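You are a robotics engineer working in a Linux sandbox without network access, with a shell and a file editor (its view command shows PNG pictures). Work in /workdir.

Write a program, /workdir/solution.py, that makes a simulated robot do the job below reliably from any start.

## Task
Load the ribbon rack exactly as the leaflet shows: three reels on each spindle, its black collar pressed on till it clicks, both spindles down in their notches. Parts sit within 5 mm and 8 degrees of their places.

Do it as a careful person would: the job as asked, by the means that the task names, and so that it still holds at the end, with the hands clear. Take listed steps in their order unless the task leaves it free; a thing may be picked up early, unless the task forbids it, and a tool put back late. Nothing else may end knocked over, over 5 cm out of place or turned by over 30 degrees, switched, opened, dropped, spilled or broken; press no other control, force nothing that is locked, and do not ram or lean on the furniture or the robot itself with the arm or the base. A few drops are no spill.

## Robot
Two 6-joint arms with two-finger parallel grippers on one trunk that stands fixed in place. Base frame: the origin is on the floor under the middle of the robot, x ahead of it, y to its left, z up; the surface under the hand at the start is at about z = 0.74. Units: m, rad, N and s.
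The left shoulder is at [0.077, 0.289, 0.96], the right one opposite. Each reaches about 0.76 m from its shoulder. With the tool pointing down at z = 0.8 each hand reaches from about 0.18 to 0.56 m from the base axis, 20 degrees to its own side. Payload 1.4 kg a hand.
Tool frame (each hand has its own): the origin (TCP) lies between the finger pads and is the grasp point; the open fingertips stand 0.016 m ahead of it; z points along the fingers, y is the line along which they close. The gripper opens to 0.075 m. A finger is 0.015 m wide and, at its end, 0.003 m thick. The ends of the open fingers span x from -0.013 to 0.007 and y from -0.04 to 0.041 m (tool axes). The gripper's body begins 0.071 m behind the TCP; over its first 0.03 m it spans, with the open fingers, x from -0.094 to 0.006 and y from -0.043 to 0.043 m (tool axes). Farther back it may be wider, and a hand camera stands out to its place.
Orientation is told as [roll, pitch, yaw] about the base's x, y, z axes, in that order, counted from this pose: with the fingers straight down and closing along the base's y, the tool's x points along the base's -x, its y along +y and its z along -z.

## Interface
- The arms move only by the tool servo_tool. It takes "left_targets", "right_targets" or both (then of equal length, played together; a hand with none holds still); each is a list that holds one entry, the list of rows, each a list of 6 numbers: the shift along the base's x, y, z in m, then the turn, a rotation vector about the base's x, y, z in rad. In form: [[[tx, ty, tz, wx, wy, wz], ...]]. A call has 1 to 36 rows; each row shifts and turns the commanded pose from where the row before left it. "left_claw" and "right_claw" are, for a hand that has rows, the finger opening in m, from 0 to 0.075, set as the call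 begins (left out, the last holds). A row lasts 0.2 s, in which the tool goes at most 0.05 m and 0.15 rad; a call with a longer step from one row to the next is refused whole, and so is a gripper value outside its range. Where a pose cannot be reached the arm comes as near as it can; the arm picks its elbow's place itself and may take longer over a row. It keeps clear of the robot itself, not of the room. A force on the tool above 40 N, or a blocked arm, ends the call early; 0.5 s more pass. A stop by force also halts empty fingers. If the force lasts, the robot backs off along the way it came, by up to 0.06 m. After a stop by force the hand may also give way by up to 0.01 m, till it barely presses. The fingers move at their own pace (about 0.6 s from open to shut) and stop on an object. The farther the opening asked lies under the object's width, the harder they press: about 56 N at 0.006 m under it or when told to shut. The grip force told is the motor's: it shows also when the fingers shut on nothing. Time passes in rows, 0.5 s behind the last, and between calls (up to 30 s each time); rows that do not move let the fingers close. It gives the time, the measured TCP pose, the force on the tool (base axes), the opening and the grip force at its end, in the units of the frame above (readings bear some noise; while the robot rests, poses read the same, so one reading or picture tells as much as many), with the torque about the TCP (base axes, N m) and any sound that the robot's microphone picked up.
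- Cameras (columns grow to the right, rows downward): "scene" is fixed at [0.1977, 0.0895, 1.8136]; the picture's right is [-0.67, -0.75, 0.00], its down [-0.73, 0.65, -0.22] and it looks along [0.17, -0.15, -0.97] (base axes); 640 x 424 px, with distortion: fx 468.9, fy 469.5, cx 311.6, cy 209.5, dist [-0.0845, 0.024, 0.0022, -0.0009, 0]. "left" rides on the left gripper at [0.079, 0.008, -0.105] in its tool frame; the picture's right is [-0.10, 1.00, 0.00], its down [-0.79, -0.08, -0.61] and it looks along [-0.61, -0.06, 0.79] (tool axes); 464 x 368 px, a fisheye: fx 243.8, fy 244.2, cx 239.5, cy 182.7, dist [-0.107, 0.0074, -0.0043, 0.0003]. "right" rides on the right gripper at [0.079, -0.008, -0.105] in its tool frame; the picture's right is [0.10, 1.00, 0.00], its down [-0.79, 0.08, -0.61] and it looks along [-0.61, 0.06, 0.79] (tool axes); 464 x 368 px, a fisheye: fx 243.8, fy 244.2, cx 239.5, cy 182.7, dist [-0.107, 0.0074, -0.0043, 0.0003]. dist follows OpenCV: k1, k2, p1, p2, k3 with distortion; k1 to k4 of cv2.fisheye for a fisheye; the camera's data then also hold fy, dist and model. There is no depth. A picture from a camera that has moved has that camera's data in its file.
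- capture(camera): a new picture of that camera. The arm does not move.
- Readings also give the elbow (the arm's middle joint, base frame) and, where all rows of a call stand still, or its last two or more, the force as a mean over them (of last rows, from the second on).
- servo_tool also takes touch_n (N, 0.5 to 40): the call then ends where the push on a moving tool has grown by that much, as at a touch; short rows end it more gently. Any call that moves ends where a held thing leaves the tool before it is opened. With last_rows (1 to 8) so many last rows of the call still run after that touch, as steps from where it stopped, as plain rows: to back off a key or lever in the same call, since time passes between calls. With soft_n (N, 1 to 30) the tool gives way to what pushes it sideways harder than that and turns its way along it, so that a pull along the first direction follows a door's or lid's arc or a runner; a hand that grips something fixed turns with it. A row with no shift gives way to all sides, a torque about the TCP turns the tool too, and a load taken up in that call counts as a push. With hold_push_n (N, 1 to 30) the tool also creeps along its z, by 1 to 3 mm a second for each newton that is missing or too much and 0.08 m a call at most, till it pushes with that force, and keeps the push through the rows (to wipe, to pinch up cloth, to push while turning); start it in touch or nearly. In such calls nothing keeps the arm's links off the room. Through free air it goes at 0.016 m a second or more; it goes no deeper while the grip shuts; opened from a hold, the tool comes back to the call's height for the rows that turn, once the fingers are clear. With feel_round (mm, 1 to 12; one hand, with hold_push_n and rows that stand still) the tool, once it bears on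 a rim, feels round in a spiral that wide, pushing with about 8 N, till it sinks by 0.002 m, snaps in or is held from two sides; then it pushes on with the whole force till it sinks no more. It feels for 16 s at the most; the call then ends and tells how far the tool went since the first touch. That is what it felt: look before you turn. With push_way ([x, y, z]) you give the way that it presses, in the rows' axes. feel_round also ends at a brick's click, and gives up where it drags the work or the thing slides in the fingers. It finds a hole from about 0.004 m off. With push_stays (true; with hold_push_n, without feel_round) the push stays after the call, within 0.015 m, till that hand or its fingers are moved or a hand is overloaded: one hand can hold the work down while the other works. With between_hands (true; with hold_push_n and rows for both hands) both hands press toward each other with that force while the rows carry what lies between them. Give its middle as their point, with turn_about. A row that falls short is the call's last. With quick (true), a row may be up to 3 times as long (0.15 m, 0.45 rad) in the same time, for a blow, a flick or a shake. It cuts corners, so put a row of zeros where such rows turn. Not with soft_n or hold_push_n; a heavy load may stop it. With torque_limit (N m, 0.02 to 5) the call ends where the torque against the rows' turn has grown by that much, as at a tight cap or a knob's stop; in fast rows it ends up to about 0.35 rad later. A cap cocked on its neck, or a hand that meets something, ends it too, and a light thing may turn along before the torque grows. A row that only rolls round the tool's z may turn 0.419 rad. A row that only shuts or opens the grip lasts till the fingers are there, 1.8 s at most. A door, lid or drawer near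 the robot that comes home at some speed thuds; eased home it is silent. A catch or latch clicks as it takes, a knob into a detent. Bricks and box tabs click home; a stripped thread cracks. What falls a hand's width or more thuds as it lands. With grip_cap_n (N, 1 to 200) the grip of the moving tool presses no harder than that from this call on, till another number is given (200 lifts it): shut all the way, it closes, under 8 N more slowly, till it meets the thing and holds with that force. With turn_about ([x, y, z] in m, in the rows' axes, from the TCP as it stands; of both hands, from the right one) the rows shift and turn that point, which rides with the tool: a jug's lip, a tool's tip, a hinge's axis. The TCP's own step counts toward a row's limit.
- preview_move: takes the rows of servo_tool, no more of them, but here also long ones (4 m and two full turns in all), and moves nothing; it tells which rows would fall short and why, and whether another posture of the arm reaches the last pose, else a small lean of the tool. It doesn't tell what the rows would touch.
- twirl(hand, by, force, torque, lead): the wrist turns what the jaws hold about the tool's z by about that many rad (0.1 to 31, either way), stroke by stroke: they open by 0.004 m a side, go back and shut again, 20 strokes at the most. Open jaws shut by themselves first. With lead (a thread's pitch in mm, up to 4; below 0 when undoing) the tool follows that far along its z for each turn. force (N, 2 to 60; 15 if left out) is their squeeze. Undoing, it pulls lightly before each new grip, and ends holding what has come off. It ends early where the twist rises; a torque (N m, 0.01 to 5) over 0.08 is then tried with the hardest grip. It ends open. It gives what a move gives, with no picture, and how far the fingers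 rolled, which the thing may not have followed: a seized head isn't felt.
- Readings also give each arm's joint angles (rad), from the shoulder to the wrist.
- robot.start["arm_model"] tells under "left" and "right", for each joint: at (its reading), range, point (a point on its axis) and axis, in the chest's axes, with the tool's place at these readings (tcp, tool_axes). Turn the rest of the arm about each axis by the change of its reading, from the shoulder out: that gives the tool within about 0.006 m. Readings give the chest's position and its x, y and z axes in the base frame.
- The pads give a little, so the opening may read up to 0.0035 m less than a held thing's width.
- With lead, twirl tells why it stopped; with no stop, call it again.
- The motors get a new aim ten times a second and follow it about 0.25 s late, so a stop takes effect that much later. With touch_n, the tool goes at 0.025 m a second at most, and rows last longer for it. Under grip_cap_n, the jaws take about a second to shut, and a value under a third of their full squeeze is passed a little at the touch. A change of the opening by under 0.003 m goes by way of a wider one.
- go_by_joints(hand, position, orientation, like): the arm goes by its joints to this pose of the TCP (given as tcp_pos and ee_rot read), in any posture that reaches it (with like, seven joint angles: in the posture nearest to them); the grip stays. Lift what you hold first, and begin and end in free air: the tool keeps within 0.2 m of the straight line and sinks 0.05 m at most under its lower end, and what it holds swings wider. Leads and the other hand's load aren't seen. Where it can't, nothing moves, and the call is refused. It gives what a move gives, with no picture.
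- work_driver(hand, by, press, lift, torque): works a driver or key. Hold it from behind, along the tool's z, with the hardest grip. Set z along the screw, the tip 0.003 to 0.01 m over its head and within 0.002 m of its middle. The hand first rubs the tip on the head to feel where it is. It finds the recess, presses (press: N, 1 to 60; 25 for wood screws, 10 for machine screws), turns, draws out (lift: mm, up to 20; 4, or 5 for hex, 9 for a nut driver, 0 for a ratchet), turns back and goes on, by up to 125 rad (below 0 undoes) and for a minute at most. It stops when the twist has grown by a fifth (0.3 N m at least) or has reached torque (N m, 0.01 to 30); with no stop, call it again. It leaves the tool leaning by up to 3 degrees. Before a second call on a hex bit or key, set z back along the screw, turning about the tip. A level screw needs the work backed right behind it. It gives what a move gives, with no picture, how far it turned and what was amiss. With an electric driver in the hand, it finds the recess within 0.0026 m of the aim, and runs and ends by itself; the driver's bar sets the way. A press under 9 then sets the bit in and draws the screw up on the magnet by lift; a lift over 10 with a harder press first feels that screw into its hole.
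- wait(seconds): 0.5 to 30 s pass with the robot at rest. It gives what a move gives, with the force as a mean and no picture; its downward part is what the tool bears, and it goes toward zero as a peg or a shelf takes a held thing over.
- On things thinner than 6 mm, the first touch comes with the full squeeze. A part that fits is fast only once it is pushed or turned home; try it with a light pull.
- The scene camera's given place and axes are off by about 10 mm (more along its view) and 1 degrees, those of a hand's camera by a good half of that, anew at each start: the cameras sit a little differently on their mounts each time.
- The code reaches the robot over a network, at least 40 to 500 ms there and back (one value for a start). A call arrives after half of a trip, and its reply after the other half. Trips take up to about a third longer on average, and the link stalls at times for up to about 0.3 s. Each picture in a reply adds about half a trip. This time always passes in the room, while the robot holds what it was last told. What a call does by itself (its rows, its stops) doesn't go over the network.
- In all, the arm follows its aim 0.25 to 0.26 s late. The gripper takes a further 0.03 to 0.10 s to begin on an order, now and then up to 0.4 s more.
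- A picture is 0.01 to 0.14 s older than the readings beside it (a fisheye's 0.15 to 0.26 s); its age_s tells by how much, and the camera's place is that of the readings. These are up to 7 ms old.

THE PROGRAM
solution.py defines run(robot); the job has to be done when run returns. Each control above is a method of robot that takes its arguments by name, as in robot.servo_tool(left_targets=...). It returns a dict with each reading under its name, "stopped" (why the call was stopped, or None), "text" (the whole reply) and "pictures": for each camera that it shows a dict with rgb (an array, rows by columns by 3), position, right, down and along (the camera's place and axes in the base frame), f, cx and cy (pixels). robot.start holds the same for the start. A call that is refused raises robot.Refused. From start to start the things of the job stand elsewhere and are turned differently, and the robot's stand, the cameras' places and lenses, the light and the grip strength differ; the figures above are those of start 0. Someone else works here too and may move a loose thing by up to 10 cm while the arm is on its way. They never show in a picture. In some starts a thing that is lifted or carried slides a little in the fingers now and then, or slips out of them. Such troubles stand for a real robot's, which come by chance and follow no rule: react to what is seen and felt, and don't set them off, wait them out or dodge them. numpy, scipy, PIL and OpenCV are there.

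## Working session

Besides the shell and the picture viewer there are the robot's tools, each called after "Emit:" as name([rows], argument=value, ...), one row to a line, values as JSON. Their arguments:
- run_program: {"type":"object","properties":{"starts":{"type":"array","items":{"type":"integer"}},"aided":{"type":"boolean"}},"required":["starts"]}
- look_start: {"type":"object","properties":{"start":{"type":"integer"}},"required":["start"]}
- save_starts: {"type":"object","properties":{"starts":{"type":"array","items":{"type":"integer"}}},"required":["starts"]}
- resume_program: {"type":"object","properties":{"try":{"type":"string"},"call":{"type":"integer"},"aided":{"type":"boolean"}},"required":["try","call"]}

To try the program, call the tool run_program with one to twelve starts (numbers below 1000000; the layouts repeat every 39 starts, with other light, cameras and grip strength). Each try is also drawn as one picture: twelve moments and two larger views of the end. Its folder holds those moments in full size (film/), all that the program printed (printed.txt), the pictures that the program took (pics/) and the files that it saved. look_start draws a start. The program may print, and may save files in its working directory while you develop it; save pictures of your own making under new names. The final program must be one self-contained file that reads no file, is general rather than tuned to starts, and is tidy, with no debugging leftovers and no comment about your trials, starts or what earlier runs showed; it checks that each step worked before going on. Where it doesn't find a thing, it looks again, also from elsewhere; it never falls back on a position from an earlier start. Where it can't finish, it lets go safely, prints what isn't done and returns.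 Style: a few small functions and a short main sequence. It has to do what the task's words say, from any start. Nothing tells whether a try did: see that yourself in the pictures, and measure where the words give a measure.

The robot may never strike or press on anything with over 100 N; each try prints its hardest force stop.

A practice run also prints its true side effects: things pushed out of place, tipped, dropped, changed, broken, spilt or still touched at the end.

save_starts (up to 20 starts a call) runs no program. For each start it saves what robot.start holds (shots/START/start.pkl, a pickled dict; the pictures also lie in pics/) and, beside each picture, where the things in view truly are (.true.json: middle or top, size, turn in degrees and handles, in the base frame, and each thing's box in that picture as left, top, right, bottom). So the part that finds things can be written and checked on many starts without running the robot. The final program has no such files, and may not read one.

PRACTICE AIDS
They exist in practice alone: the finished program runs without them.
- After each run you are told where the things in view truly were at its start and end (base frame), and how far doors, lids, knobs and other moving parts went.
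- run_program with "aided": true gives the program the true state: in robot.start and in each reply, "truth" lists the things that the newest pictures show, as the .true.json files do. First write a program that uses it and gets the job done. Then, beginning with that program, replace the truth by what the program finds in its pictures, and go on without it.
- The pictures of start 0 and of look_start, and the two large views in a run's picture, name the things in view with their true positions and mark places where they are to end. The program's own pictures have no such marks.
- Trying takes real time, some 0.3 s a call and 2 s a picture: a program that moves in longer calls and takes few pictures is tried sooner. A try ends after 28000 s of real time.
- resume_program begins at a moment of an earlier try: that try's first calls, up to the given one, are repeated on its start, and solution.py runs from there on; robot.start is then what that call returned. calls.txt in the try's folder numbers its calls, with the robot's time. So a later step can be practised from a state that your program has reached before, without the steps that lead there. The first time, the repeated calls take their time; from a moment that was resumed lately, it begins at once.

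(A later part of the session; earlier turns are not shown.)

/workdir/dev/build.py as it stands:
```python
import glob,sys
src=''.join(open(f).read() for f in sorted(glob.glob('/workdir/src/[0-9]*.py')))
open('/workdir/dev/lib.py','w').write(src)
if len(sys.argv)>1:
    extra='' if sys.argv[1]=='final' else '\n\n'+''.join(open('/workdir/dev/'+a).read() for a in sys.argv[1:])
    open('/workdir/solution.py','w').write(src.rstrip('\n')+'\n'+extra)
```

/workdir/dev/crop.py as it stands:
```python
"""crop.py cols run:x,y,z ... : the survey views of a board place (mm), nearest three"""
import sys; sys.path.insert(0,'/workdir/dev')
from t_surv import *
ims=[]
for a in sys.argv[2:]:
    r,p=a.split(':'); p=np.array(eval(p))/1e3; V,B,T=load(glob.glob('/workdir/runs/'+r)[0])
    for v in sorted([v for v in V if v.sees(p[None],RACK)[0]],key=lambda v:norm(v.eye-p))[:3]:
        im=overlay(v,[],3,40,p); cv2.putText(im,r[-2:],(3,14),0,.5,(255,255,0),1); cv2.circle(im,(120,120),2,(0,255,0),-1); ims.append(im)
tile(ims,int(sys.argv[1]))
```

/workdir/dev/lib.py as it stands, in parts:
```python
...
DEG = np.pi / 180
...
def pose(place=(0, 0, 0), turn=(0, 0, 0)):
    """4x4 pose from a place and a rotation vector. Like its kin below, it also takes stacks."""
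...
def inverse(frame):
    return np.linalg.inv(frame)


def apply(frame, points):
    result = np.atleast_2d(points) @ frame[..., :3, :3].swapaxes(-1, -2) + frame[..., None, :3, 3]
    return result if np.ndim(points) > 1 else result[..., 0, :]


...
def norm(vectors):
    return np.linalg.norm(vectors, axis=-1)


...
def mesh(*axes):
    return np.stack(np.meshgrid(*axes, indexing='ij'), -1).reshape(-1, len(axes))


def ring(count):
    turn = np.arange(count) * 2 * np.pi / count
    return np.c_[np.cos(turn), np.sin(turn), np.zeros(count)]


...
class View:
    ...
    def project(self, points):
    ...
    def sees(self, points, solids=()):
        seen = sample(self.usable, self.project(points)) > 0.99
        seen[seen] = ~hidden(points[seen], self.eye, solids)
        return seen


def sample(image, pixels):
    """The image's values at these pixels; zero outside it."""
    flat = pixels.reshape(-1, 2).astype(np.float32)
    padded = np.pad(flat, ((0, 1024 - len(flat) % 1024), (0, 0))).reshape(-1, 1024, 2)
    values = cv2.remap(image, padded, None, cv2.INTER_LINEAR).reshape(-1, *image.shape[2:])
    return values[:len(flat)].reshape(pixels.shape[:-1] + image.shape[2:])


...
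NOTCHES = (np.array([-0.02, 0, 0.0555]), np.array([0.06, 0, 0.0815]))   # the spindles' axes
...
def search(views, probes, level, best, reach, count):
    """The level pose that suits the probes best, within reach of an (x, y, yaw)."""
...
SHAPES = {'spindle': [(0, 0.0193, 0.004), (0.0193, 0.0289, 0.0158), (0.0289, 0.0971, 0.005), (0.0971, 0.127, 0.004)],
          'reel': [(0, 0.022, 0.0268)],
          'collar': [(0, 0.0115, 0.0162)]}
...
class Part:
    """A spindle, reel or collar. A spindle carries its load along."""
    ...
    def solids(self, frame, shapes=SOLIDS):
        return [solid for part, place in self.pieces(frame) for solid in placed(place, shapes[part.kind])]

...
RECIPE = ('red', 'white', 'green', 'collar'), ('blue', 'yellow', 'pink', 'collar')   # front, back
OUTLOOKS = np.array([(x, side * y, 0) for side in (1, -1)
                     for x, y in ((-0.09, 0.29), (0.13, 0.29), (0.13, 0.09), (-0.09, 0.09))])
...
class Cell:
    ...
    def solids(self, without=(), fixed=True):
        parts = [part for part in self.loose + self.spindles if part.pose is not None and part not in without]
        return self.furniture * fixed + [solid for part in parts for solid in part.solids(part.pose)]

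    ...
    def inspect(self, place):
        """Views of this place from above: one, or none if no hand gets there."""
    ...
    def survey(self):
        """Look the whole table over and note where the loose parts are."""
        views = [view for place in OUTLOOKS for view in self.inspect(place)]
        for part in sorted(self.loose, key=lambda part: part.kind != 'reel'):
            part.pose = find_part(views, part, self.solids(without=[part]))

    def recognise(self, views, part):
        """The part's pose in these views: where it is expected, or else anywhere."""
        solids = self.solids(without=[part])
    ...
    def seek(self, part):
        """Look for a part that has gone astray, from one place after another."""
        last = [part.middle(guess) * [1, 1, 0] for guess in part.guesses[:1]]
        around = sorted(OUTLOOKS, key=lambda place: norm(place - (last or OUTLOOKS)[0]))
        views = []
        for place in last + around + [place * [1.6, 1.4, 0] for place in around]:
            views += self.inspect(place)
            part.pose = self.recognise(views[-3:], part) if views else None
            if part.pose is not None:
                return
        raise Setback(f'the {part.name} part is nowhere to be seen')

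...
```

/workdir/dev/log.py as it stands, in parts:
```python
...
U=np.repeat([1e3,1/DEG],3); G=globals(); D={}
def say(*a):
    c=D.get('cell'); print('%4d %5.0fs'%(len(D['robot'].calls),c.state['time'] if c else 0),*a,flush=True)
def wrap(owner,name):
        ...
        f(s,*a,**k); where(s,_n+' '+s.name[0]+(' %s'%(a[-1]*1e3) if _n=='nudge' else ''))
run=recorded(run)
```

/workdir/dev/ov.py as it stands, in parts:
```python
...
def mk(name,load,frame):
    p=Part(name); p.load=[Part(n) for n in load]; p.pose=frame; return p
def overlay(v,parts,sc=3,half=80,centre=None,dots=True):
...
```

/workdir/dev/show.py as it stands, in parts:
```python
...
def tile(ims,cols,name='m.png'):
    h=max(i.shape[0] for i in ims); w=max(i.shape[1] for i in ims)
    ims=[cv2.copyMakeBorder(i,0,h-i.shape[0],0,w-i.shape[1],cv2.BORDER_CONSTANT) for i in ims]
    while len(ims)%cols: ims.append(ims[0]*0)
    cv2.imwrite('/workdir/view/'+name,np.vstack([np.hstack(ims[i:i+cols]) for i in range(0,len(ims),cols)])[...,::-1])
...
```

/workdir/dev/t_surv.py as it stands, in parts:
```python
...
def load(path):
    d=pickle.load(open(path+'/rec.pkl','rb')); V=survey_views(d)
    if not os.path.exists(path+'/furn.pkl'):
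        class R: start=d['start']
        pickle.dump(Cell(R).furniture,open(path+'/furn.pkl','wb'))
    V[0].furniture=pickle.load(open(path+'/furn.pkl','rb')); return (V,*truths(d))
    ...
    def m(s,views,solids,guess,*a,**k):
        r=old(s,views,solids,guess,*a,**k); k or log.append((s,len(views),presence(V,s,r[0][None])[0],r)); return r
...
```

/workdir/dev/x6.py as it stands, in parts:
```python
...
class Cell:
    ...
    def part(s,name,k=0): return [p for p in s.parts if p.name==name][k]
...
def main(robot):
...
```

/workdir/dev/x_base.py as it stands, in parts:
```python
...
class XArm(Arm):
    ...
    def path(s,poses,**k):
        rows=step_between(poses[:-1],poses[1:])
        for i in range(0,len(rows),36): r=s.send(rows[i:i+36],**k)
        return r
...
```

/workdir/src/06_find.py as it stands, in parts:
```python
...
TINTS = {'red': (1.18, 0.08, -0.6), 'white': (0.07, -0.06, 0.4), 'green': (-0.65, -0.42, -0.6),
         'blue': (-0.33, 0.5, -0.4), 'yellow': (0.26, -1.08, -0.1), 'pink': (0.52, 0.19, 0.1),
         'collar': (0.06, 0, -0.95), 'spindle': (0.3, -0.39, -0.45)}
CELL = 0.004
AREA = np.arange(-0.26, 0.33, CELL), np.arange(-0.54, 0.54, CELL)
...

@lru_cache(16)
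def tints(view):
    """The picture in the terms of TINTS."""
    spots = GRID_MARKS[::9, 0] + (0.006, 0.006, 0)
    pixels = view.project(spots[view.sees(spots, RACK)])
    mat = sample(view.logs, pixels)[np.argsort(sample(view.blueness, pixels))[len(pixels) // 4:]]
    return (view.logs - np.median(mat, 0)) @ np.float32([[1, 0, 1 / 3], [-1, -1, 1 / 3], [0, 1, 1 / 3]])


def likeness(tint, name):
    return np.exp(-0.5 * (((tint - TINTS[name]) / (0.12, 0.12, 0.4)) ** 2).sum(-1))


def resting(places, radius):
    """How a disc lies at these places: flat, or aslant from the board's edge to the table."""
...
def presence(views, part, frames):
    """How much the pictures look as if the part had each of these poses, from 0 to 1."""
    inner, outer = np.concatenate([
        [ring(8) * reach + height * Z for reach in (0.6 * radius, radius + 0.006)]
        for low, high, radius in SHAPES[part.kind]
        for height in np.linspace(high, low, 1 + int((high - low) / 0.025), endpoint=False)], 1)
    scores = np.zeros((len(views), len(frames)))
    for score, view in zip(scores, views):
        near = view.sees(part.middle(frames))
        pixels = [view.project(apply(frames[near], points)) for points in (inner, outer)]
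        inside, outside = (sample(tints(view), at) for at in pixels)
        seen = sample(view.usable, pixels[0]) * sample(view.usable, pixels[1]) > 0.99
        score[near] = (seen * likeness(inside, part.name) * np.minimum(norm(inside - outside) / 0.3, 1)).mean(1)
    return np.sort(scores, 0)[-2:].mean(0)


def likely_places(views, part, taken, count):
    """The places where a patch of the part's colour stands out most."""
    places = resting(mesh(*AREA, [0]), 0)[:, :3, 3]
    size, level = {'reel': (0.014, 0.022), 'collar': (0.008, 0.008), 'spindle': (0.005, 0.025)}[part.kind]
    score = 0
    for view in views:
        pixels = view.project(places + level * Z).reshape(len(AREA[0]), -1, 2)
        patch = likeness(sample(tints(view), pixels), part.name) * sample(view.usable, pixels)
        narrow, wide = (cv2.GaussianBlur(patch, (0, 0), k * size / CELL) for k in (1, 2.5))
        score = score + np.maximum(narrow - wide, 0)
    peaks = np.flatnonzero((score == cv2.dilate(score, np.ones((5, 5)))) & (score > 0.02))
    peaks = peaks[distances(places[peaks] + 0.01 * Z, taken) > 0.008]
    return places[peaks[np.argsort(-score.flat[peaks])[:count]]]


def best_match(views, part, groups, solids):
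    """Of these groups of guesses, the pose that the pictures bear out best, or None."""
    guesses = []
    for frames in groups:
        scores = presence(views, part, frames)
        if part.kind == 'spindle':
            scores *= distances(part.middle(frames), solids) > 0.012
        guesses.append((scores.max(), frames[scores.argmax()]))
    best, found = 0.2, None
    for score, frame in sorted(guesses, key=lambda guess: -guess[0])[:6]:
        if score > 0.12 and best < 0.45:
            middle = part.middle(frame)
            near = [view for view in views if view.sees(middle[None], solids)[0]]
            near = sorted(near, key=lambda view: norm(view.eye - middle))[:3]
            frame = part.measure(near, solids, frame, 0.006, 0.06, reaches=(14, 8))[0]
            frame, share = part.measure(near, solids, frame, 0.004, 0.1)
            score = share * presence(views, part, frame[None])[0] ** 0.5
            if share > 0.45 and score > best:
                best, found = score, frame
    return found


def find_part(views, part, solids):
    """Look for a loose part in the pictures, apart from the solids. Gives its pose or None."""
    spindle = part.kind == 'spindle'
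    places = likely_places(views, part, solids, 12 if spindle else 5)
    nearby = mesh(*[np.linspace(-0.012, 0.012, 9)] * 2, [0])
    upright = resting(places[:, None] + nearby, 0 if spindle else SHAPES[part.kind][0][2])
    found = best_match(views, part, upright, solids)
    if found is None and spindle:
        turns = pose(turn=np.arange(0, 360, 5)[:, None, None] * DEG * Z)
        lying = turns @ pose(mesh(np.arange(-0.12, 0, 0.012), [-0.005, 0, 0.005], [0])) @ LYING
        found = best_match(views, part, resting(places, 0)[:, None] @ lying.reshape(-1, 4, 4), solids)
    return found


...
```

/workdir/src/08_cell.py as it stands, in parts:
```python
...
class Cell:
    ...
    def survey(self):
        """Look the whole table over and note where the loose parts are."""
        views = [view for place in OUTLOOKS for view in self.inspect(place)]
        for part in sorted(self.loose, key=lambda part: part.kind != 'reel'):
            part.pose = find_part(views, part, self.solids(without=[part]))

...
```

```bash
cd /workdir && cat > /tmp/a.py <<'E'
import sys; sys.path.insert(0,'/workdir/dev')
from t_surv import *
np.set_printoptions(precision=2)
ims=[]
for r,name,p in [('016_start42','white',(-89,344,10)),('017_start47','collar',(-76,-324,6)),('017_start57','pink',(67,-349,9)),('017_start55','red',(-70,-382,2))]:
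    V,B,T=load('/workdir/runs/'+r); part=Part(name); p=np.array(p)/1e3
    print(r,name,'cands',(likely_places(V,part,V[0].furniture,8)*1e3).round().tolist())
    f=resting(p[None]*[1,1,0],SHAPES[part.kind][0][2])
    for k,v in enumerate(V):
        if v.sees(p[None])[0]:
            px=v.project(apply(f[0],ring(8)*.6*SHAPES[part.kind][0][2]+part.height*Z))
            print('  view',k,'dist %.2f'%norm(v.eye-p),'hidden',not v.sees(p[None],V[0].furniture)[0],'pres %.2f'%presence([v],part,f)[0],np.median(sample(tints(v),px),0),TINTS[name])
            if len(ims)<10 and norm(v.eye-p)<.42: ims.append(overlay(v,[],3,40,p))
V,B,T=load('/workdir/runs/017_start47'); c=Part('collar'); g=find_part(V,c,V[0].furniture+[s for n,x,_ in T if x[1]>-.3 or n!='collar' for s in Part(n).solids(pose(x*[1,1,0]))]); print(g[:3,3])
for v in sorted([v for v in V if v.sees(g[None,:3,3])[0]],key=lambda v:norm(v.eye-g[:3,3]))[:2]: ims.append(overlay(v,[mk('collar',[],g)],3,40))
tile(ims,6)
E
python3 /tmp/a.py
```

```text
016_start42 white cands [[116.0, -40.0, 0.0], [116.0, 44.0, 0.0], [116.0, -4.0, 0.0], [40.0, 104.0, 0.0], [108.0, -204.0, 0.0], [112.0, 256.0, 0.0], [104.0, -272.0, 0.0], [68.0, 196.0, 0.0]]
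  view 0 dist 0.30 hidden False pres 0.98 [ 0.08 -0.07  0.35] (0.07, -0.06, 0.4)
  view 6 dist 0.59 hidden False pres 0.36 [ 0.1  -0.09  0.42] (0.07, -0.06, 0.4)
017_start47 collar cands [[-112.0, 152.0, 0.0], [28.0, 88.0, 0.0], [8.0, 108.0, 0.0], [-200.0, 148.0, -9.0], [-208.0, 52.0, -9.0], [-16.0, -184.0, 0.0], [-200.0, 20.0, -9.0], [-212.0, -156.0, -9.0]]
  view 4 dist 0.30 hidden False pres 0.60 [ 0.07 -0.02 -1.36] (0.06, 0, -0.95)
017_start57 pink cands [[56.0, -324.0, 0.0], [104.0, -228.0, 0.0]]
  view 1 dist 0.75 hidden False pres 0.01 [ 0.28 -0.07  0.13] (0.52, 0.19, 0.1)
  view 4 dist 0.48 hidden False pres 0.53 [0.43 0.1  0.15] (0.52, 0.19, 0.1)
  view 5 dist 0.36 hidden False pres 0.69 [0.45 0.12 0.19] (0.52, 0.19, 0.1)
  view 6 dist 0.53 hidden False pres 0.06 [ 0.3  -0.02  0.14] (0.52, 0.19, 0.1)
  view 7 dist 0.50 hidden False pres 0.27 [0.4  0.09 0.18] (0.52, 0.19, 0.1)
017_start55 red cands [[-64.0, -376.0, -9.0]]
  view 0 dist 0.76 hidden False pres 0.00 [ 0.61 -0.09 -0.23] (1.18, 0.08, -0.6)
  view 2 dist 0.64 hidden False pres 0.00 [ 0.69 -0.06 -0.28] (1.18, 0.08, -0.6)
  view 4 dist 0.33 hidden False pres 0.27 [ 1.27  0.02 -1.12] (1.18, 0.08, -0.6)
  view 7 dist 0.40 hidden False pres 0.31 [ 1.18  0.03 -0.55] (1.18, 0.08, -0.6)
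[ 0.03  0.1  -0.01]
```

View /workdir/view/m.png

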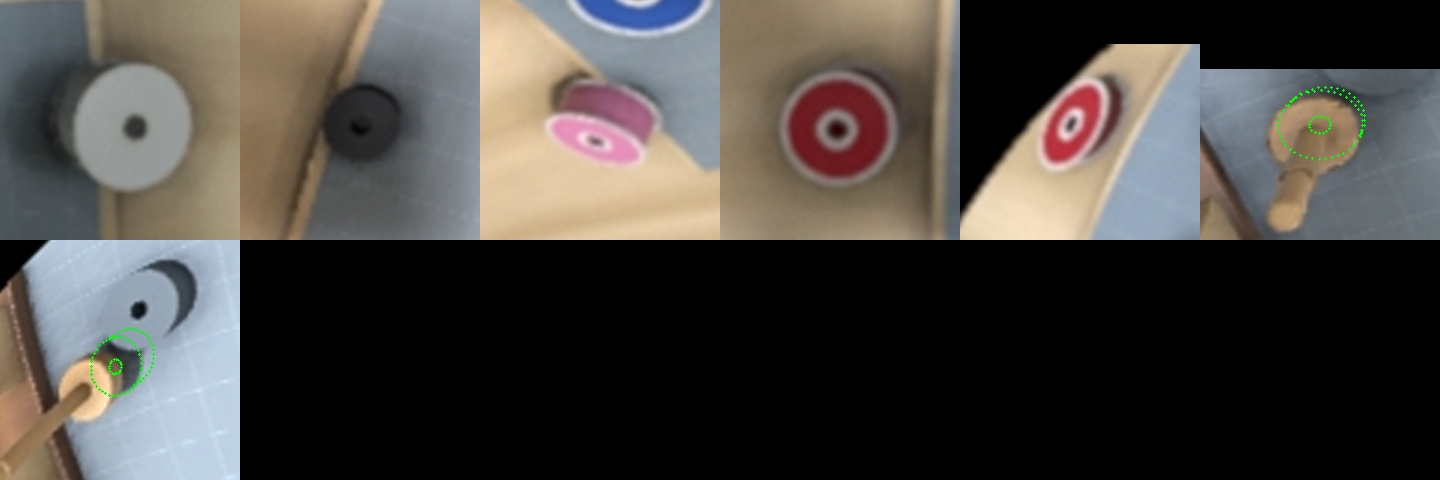

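```bash
cd /workdir && python3 - <<'E'
def sub(f,a,b,n=1):
    s=open('/workdir/src/'+f).read(); assert s.count(a)>=1,(f,a); open('/workdir/src/'+f,'w').write(s.replace(a,b,n))
sub('06_find.py',"""    score = 0
    for view in views:
        pixels = view.project(places + level * Z).reshape(len(AREA[0]), -1, 2)
        patch = likeness(sample(tints(view), pixels), part.name) * sample(view.usable, pixels)
        narrow, wide = (cv2.GaussianBlur(patch, (0, 0), k * size / CELL) for k in (1, 2.5))
        score = score + np.maximum(narrow - wide, 0)
    peaks = np.flatnonzero((score == cv2.dilate(score, np.ones((5, 5)))) & (score > 0.02))
""","""    score, weight, points = 0, 20, places.reshape(len(AREA[0]), -1, 3) + level * Z
    for view in views:
        pixels = view.project(points)
        usable, nearness = sample(view.usable, pixels), norm(points - view.eye) ** -4
        patch = likeness(sample(tints(view), pixels), part.name) * usable
        narrow, wide = (cv2.GaussianBlur(patch, (0, 0), k * size / CELL) for k in (1, 2.5))
        score, weight = score + np.maximum(narrow - wide, 0) * nearness, weight + usable * nearness
    score = score / weight
    peaks = np.flatnonzero((score == cv2.dilate(score, np.ones((5, 5)))) & (score > 0.01))
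""")
sub('06_find.py',"""    return np.sort(scores, 0)[-2:].mean(0)""","""    return np.maximum(np.sort(scores, 0)[-2:].mean(0), 0.7 * scores.max(0))""")
sub('06_find.py',"""    places = likely_places(views, part, solids, 12 if spindle else 5)
    nearby = mesh(*[np.linspace(-0.012, 0.012, 9)] * 2, [0])
""","""    places = likely_places(views, part, solids, 12 if spindle else 8)
    nearby = mesh(*[np.linspace(-1, 1, 11) * (0.025 if part.kind == 'reel' else 0.015)] * 2, [0])
""")
sub('06_find.py',"best, found = 0.2, None","best, found = 0.27, None")
sub('06_find.py',"if share > 0.45 and score > best:","if score > best:")
sub('08_cell.py',"key=lambda part: part.kind != 'reel')","key=lambda part: ('reel', 'spindle', 'collar').index(part.kind))")
E
python3 dev/build.py; python3 dev/t_surv.py "01[67]*"
```

```text
016_start41 8 5.9s weakest p 0.59 0.80 spindle s 0.98 0.70 collar | best false 0.00 p0.00 s0.00 
016_start42 8 5.3s weakest p 0.45 0.70 spindle s 0.80 0.68 pink | best false 0.00 p0.00 s0.00 
016_start43 8 5.8s weakest p 0.47 0.89 blue s 0.87 0.71 collar | best false 0.00 p0.00 s0.00 
016_start44 8 13.5s weakest p 0.41 0.46 spindle s 0.41 0.46 spindle | best false 0.21 p0.32 s0.37 spindle spindle 10 
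      [v3 p0.32 s0.37 e47 | v3 p0.13 s0.21 e38 | v3 p0.27 s0.48 e5 | v3 p0.23 s0.26 e115 | v3 p0.01 s0.18 e70 | v3 p0.24 s0.25 e106 | v2 p0.28 s0.31 e78 | v3 p0.41 s0.46 e10 | v3 p0.16 s0.27 e96 | v3 p0.37 s0.27 e33 | v3 p0.21 s0.27 e80 | v3 p0.21 s0.20 e66] [(array([-89., 288.,  64.]), 0), (array([ 245., -259.,    2.]), 97)]

016_start45 8 6.8s weakest p 0.49 0.78 green s 0.70 0.41 collar | best false 0.11 p0.40 s0.18 collar
016_start46 8 5.4s weakest p 0.62 0.69 spindle s 0.86 0.69 collar | best false 0.00 p0.00 s0.00  spindle 8 
      [v2 p0.62 s0.69 e8] [(array([-119.,   59.,   64.]), 0), (array([-156., -276.,   55.]), 0)]

017_start47 8 5.2s weakest p 0.42 0.88 collar s 0.57 0.76 spindle | best false 0.00 p0.00 s0.00 
017_start48 8 5.0s weakest p 0.39 0.87 red s 0.94 0.75 collar | best false 0.00 p0.00 s0.00 
017_start49 8 5.5s weakest p 0.47 0.63 spindle s 0.47 0.63 spindle | best false 0.16 p0.21 s0.35 spindle
017_start50 8 5.5s weakest p 0.61 0.83 spindle s 0.70 0.57 white | best false 0.12 p0.25 s0.24 collar collar None 
      [v1 p0.21 s0.25 e300 | v1 p0.21 s0.23 e300 | v1 p0.25 s0.24 e286 | v1 p0.17 s0.25 e254 | v2 p0.23 s0.15 e248 | v2 p0.19 s0.20 e251] [(array([-110.,   44.,    6.]), 0), (array([  49., -377.,   -3.]), 0)]

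017_start51 8 5.2s weakest p 0.50 0.69 spindle s 0.58 0.66 yellow | best false 0.44 p0.63 s0.56 spindle
017_start52 8 4.8s weakest p 0.59 0.75 spindle s 0.73 0.71 yellow | best false 0.00 p0.00 s0.00  collar 5 
      [v3 p0.89 s0.74 e5] [(array([-145.,  273.,    6.]), 0), (array([ 131., -379.,   -3.]), 0)]

017_start53 8 4.7s weakest p 0.43 0.73 red s 0.55 0.71 green | best false 0.00 p0.00 s0.00 
017_start54 8 5.0s weakest p 0.32 0.72 pink s 0.89 0.65 collar | best false 0.00 p0.00 s0.00 
017_start55 8 5.0s weakest p 0.27 0.61 red s 0.27 0.61 red | best false 0.00 p0.00 s0.00 
017_start56 8 5.5s weakest p 0.41 0.84 spindle s 0.97 0.73 white | best false 0.00 p0.00 s0.00 
017_start57 8 5.6s weakest p 0.33 0.75 green s 0.98 0.74 white | best false 0.00 p0.00 s0.00  pink None 
      [v3 p0.45 s0.29 e7 | v3 p0.46 s0.28 e8] [(array([  67., -349.,    9.]), 16)]

017_start58 8 7.5s weakest p 0.41 0.59 spindle s 0.81 0.49 collar | best false 0.38 p0.41 s0.59 spindle spindle 21 
      [v2 p0.37 s0.52 e3 | v3 p0.41 s0.59 e21 | v3 p0.41 s0.59 e21 | v2 p0.37 s0.53 e4 | v3 p0.14 s0.13 e131 | v3 p0.18 s0.24 e144] [(array([-112.,  -73.,   64.]), 0), (array([ -89., -311.,   64.]), 0)]
 collar 8 
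      [v3 p0.81 s0.49 e8 | v2 p0.40 s0.36 e182 | v3 p0.31 s0.21 e286 | v3 p0.24 s0.37 e384 | v2 p0.00 s0.36 e123 | v2 p0.00 s0.37 e123] [(array([-128.,  306.,    6.]), 0), (array([ 155., -115.,    4.]), 30)]
```

```bash
cd /workdir && python3 - <<'E'
def sub(f,a,b,n=1):
    s=open('/workdir/'+f).read(); assert s.count(a)>=1,(f,a); open('/workdir/'+f,'w').write(s.replace(a,b,n))
sub('src/06_find.py','@lru_cache(16)','@lru_cache(8)')
sub('src/08_cell.py','''        views = [view for place in OUTLOOKS for view in self.inspect(place)]
        for part in sorted(self.loose, key=lambda part: ('reel', 'spindle', 'collar').index(part.kind)):
            part.pose = find_part(views, part, self.solids(without=[part]))
''','''        views = [view for place in OUTLOOKS for view in self.inspect(place)]
        for part in sorted(self.loose, key=lambda part: ('reel', 'spindle', 'collar').index(part.kind)):
            part.pose = find_part(views, part, self.solids())
            if part.pose is None:
                part.guesses = list(pose(likely_places(views, part, self.solids(), 1)))
''')
sub('src/08_cell.py','''        around = sorted(OUTLOOKS, key=lambda place: norm(place - (last or OUTLOOKS)[0]))
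        views = []
        for place in last + around + [place * [1.6, 1.4, 0] for place in around]:
''','''        around = mesh([-0.13, 0.02, 0.19], np.linspace(-0.38, 0.38, 5), [0]) + np.random.uniform(-0.03, 0.03, 3) * [1, 1, 0]
        views = []
        for place in last + sorted(around, key=lambda place: norm(place - (last or OUTLOOKS)[0])):
''')
sub('dev/log.py',"print('%4d %5.0fs'%(len(D['robot'].calls),c.state['time'] if c else 0),*a,flush=True)","_print('%4d %5.0fs'%(len(D['robot'].calls),c.state['time'] if c else 0),*a,flush=True,file=LOGF)")
sub('dev/log.py',"def say(*a):","LOGF=open('log.txt','w'); _print=print\ndef print(*a): say('PRINT',*a)\ndef say(*a):")
sub('dev/log.py',"run=recorded(run)","""_run=run
def run(robot):
    try: _run(robot)
    except Exception:
        import traceback; say('CRASH',traceback.format_exc())
    r=robot.capture(camera='scene'); import resource
    say('END',r['time'],'rss',resource.getrusage(0).ru_maxrss//1000,'cpu %.0f'%time.process_time())
run=recorded(run)""")
E
cat > dev/rec.py <<'E'
"""dev only: records every reply (streamed to disk)."""
import pickle, json, os, traceback, time
class Rec:
    def __init__(s, robot):
        s.robot=robot; s.Refused=robot.Refused; s.calls=[]; s.start=robot.start; s.notes=[]; s.snaps={}; s.f=open('stream.pkl','wb')
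    def __getattr__(s,name):
        def call(**k):
            r=getattr(s.robot,name)(**k); s.calls.append(name); pickle.dump((name,k,r),s.f); return r
        return call
    def dump(s):
        s.f.close(); f=open('stream.pkl','rb'); calls=[pickle.load(f) for _ in s.calls]
        pickle.dump(dict(start=s.start,calls=calls,notes=s.notes,snaps=s.snaps),open('rec.pkl','wb')); os.remove('stream.pkl')
def recorded(main):
    def run(robot):
        r=Rec(robot)
        try: main(r)
        except Exception: traceback.print_exc(file=__import__('sys').stdout)
        finally: r.dump()
    return run
E
cat > dev/sum.py <<'E'
"""sum.py glob : one line a try + its setbacks"""
import sys,glob,re,pickle,numpy as np; sys.path.insert(0,'/workdir/dev')
from lib import *
for p in sorted(x for g in sys.argv[1].split(',') for x in glob.glob('/workdir/runs/'+g)):
    L=open(p+'/log.txt').read().splitlines(); d=pickle.load(open(p+'/rec.pkl','rb')); T=d['calls'][-1][2].get('truth',[]); v=''
    b=[t for t in T if 'board' in t['name']]
    if b:
        B=inverse(pose((*b[0]['centre'][:2],.749),(b[0]['yaw']+90)*DEG*Z)); P=[(t['name'],apply(B,np.array(t['centre']))) for t in T]; bad=[]
        for names,n in zip(RECIPE,NOTCHES):
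            for name,y in zip(('spindle',*names),(.0007,.0235,.001,-.0215,-.0395)):
                e=min([norm(x-n-y*Y) for nm,x in P if name in nm]+[9])
                if e>.004: bad.append('%s:%.0f'%(name,e*1e3))
        rk=[norm((x-(.02,0,0))[:2])*1e3 for nm,x in P if 'rack' in nm]
        v=('OK' if not bad else 'BAD '+' '.join(bad))+(' rack moved %.0f'%rk[0] if rk and rk[0]>1.5 else '')
    rims=[(m[1][:2],int(m[3]),m[2]) for m in (re.search(r'RIM (\w+) \w+ \d+ (\w+) calls (\d+)',l) for l in L) if m]
    st=int(p.split('start')[-1]); print('==',p[14:],'layout',st%39,v,'|',L[-1].strip(),'| takes',sum('TAKE' in l for l in L),'| long rims',[(a,b)if c=='True' else (a,b,'FAIL') for a,b,c in rims if b>7],'heard',[re.search("'heard': '(.*?)'",l)[1] for l in L if "'heard'" in l])
    for i,l in enumerate(L):
        if 'PRINT' in l or 'SEEK' in l: print('  ',l[:150].replace('PRINT Setback: ',''))
        if 'CRASH' in l: print('  ',' / '.join(x.strip() for x in L[i:-1] if x.strip())[-330:])
E
echo 8 > dev/maxset.txt; python3 dev/build.py log.py; (cd /tmp; nohup sh -c 'while true; do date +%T; free -m | grep Mem; uptime; sleep 60; done' > /tmp/mon.txt 2>&1 &) ; timeout 200 python3 dev/dry.py "[0]"
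```

```text
0 views 8 spi:l0.0/10 red:r0.6/20 whi:l0.1/20 gre:l0.0/10 col:l0.1/10 spi:r1.2/-40 spi:r0.1/20 blu:r0.7/20 yel:l0.0/10 pin:r2.9/30 pin:l0.2/20 col:r0.9/20 spi:r0.9/-50 | calls 206 sim 364s slack 0.05 cpu 22s
```

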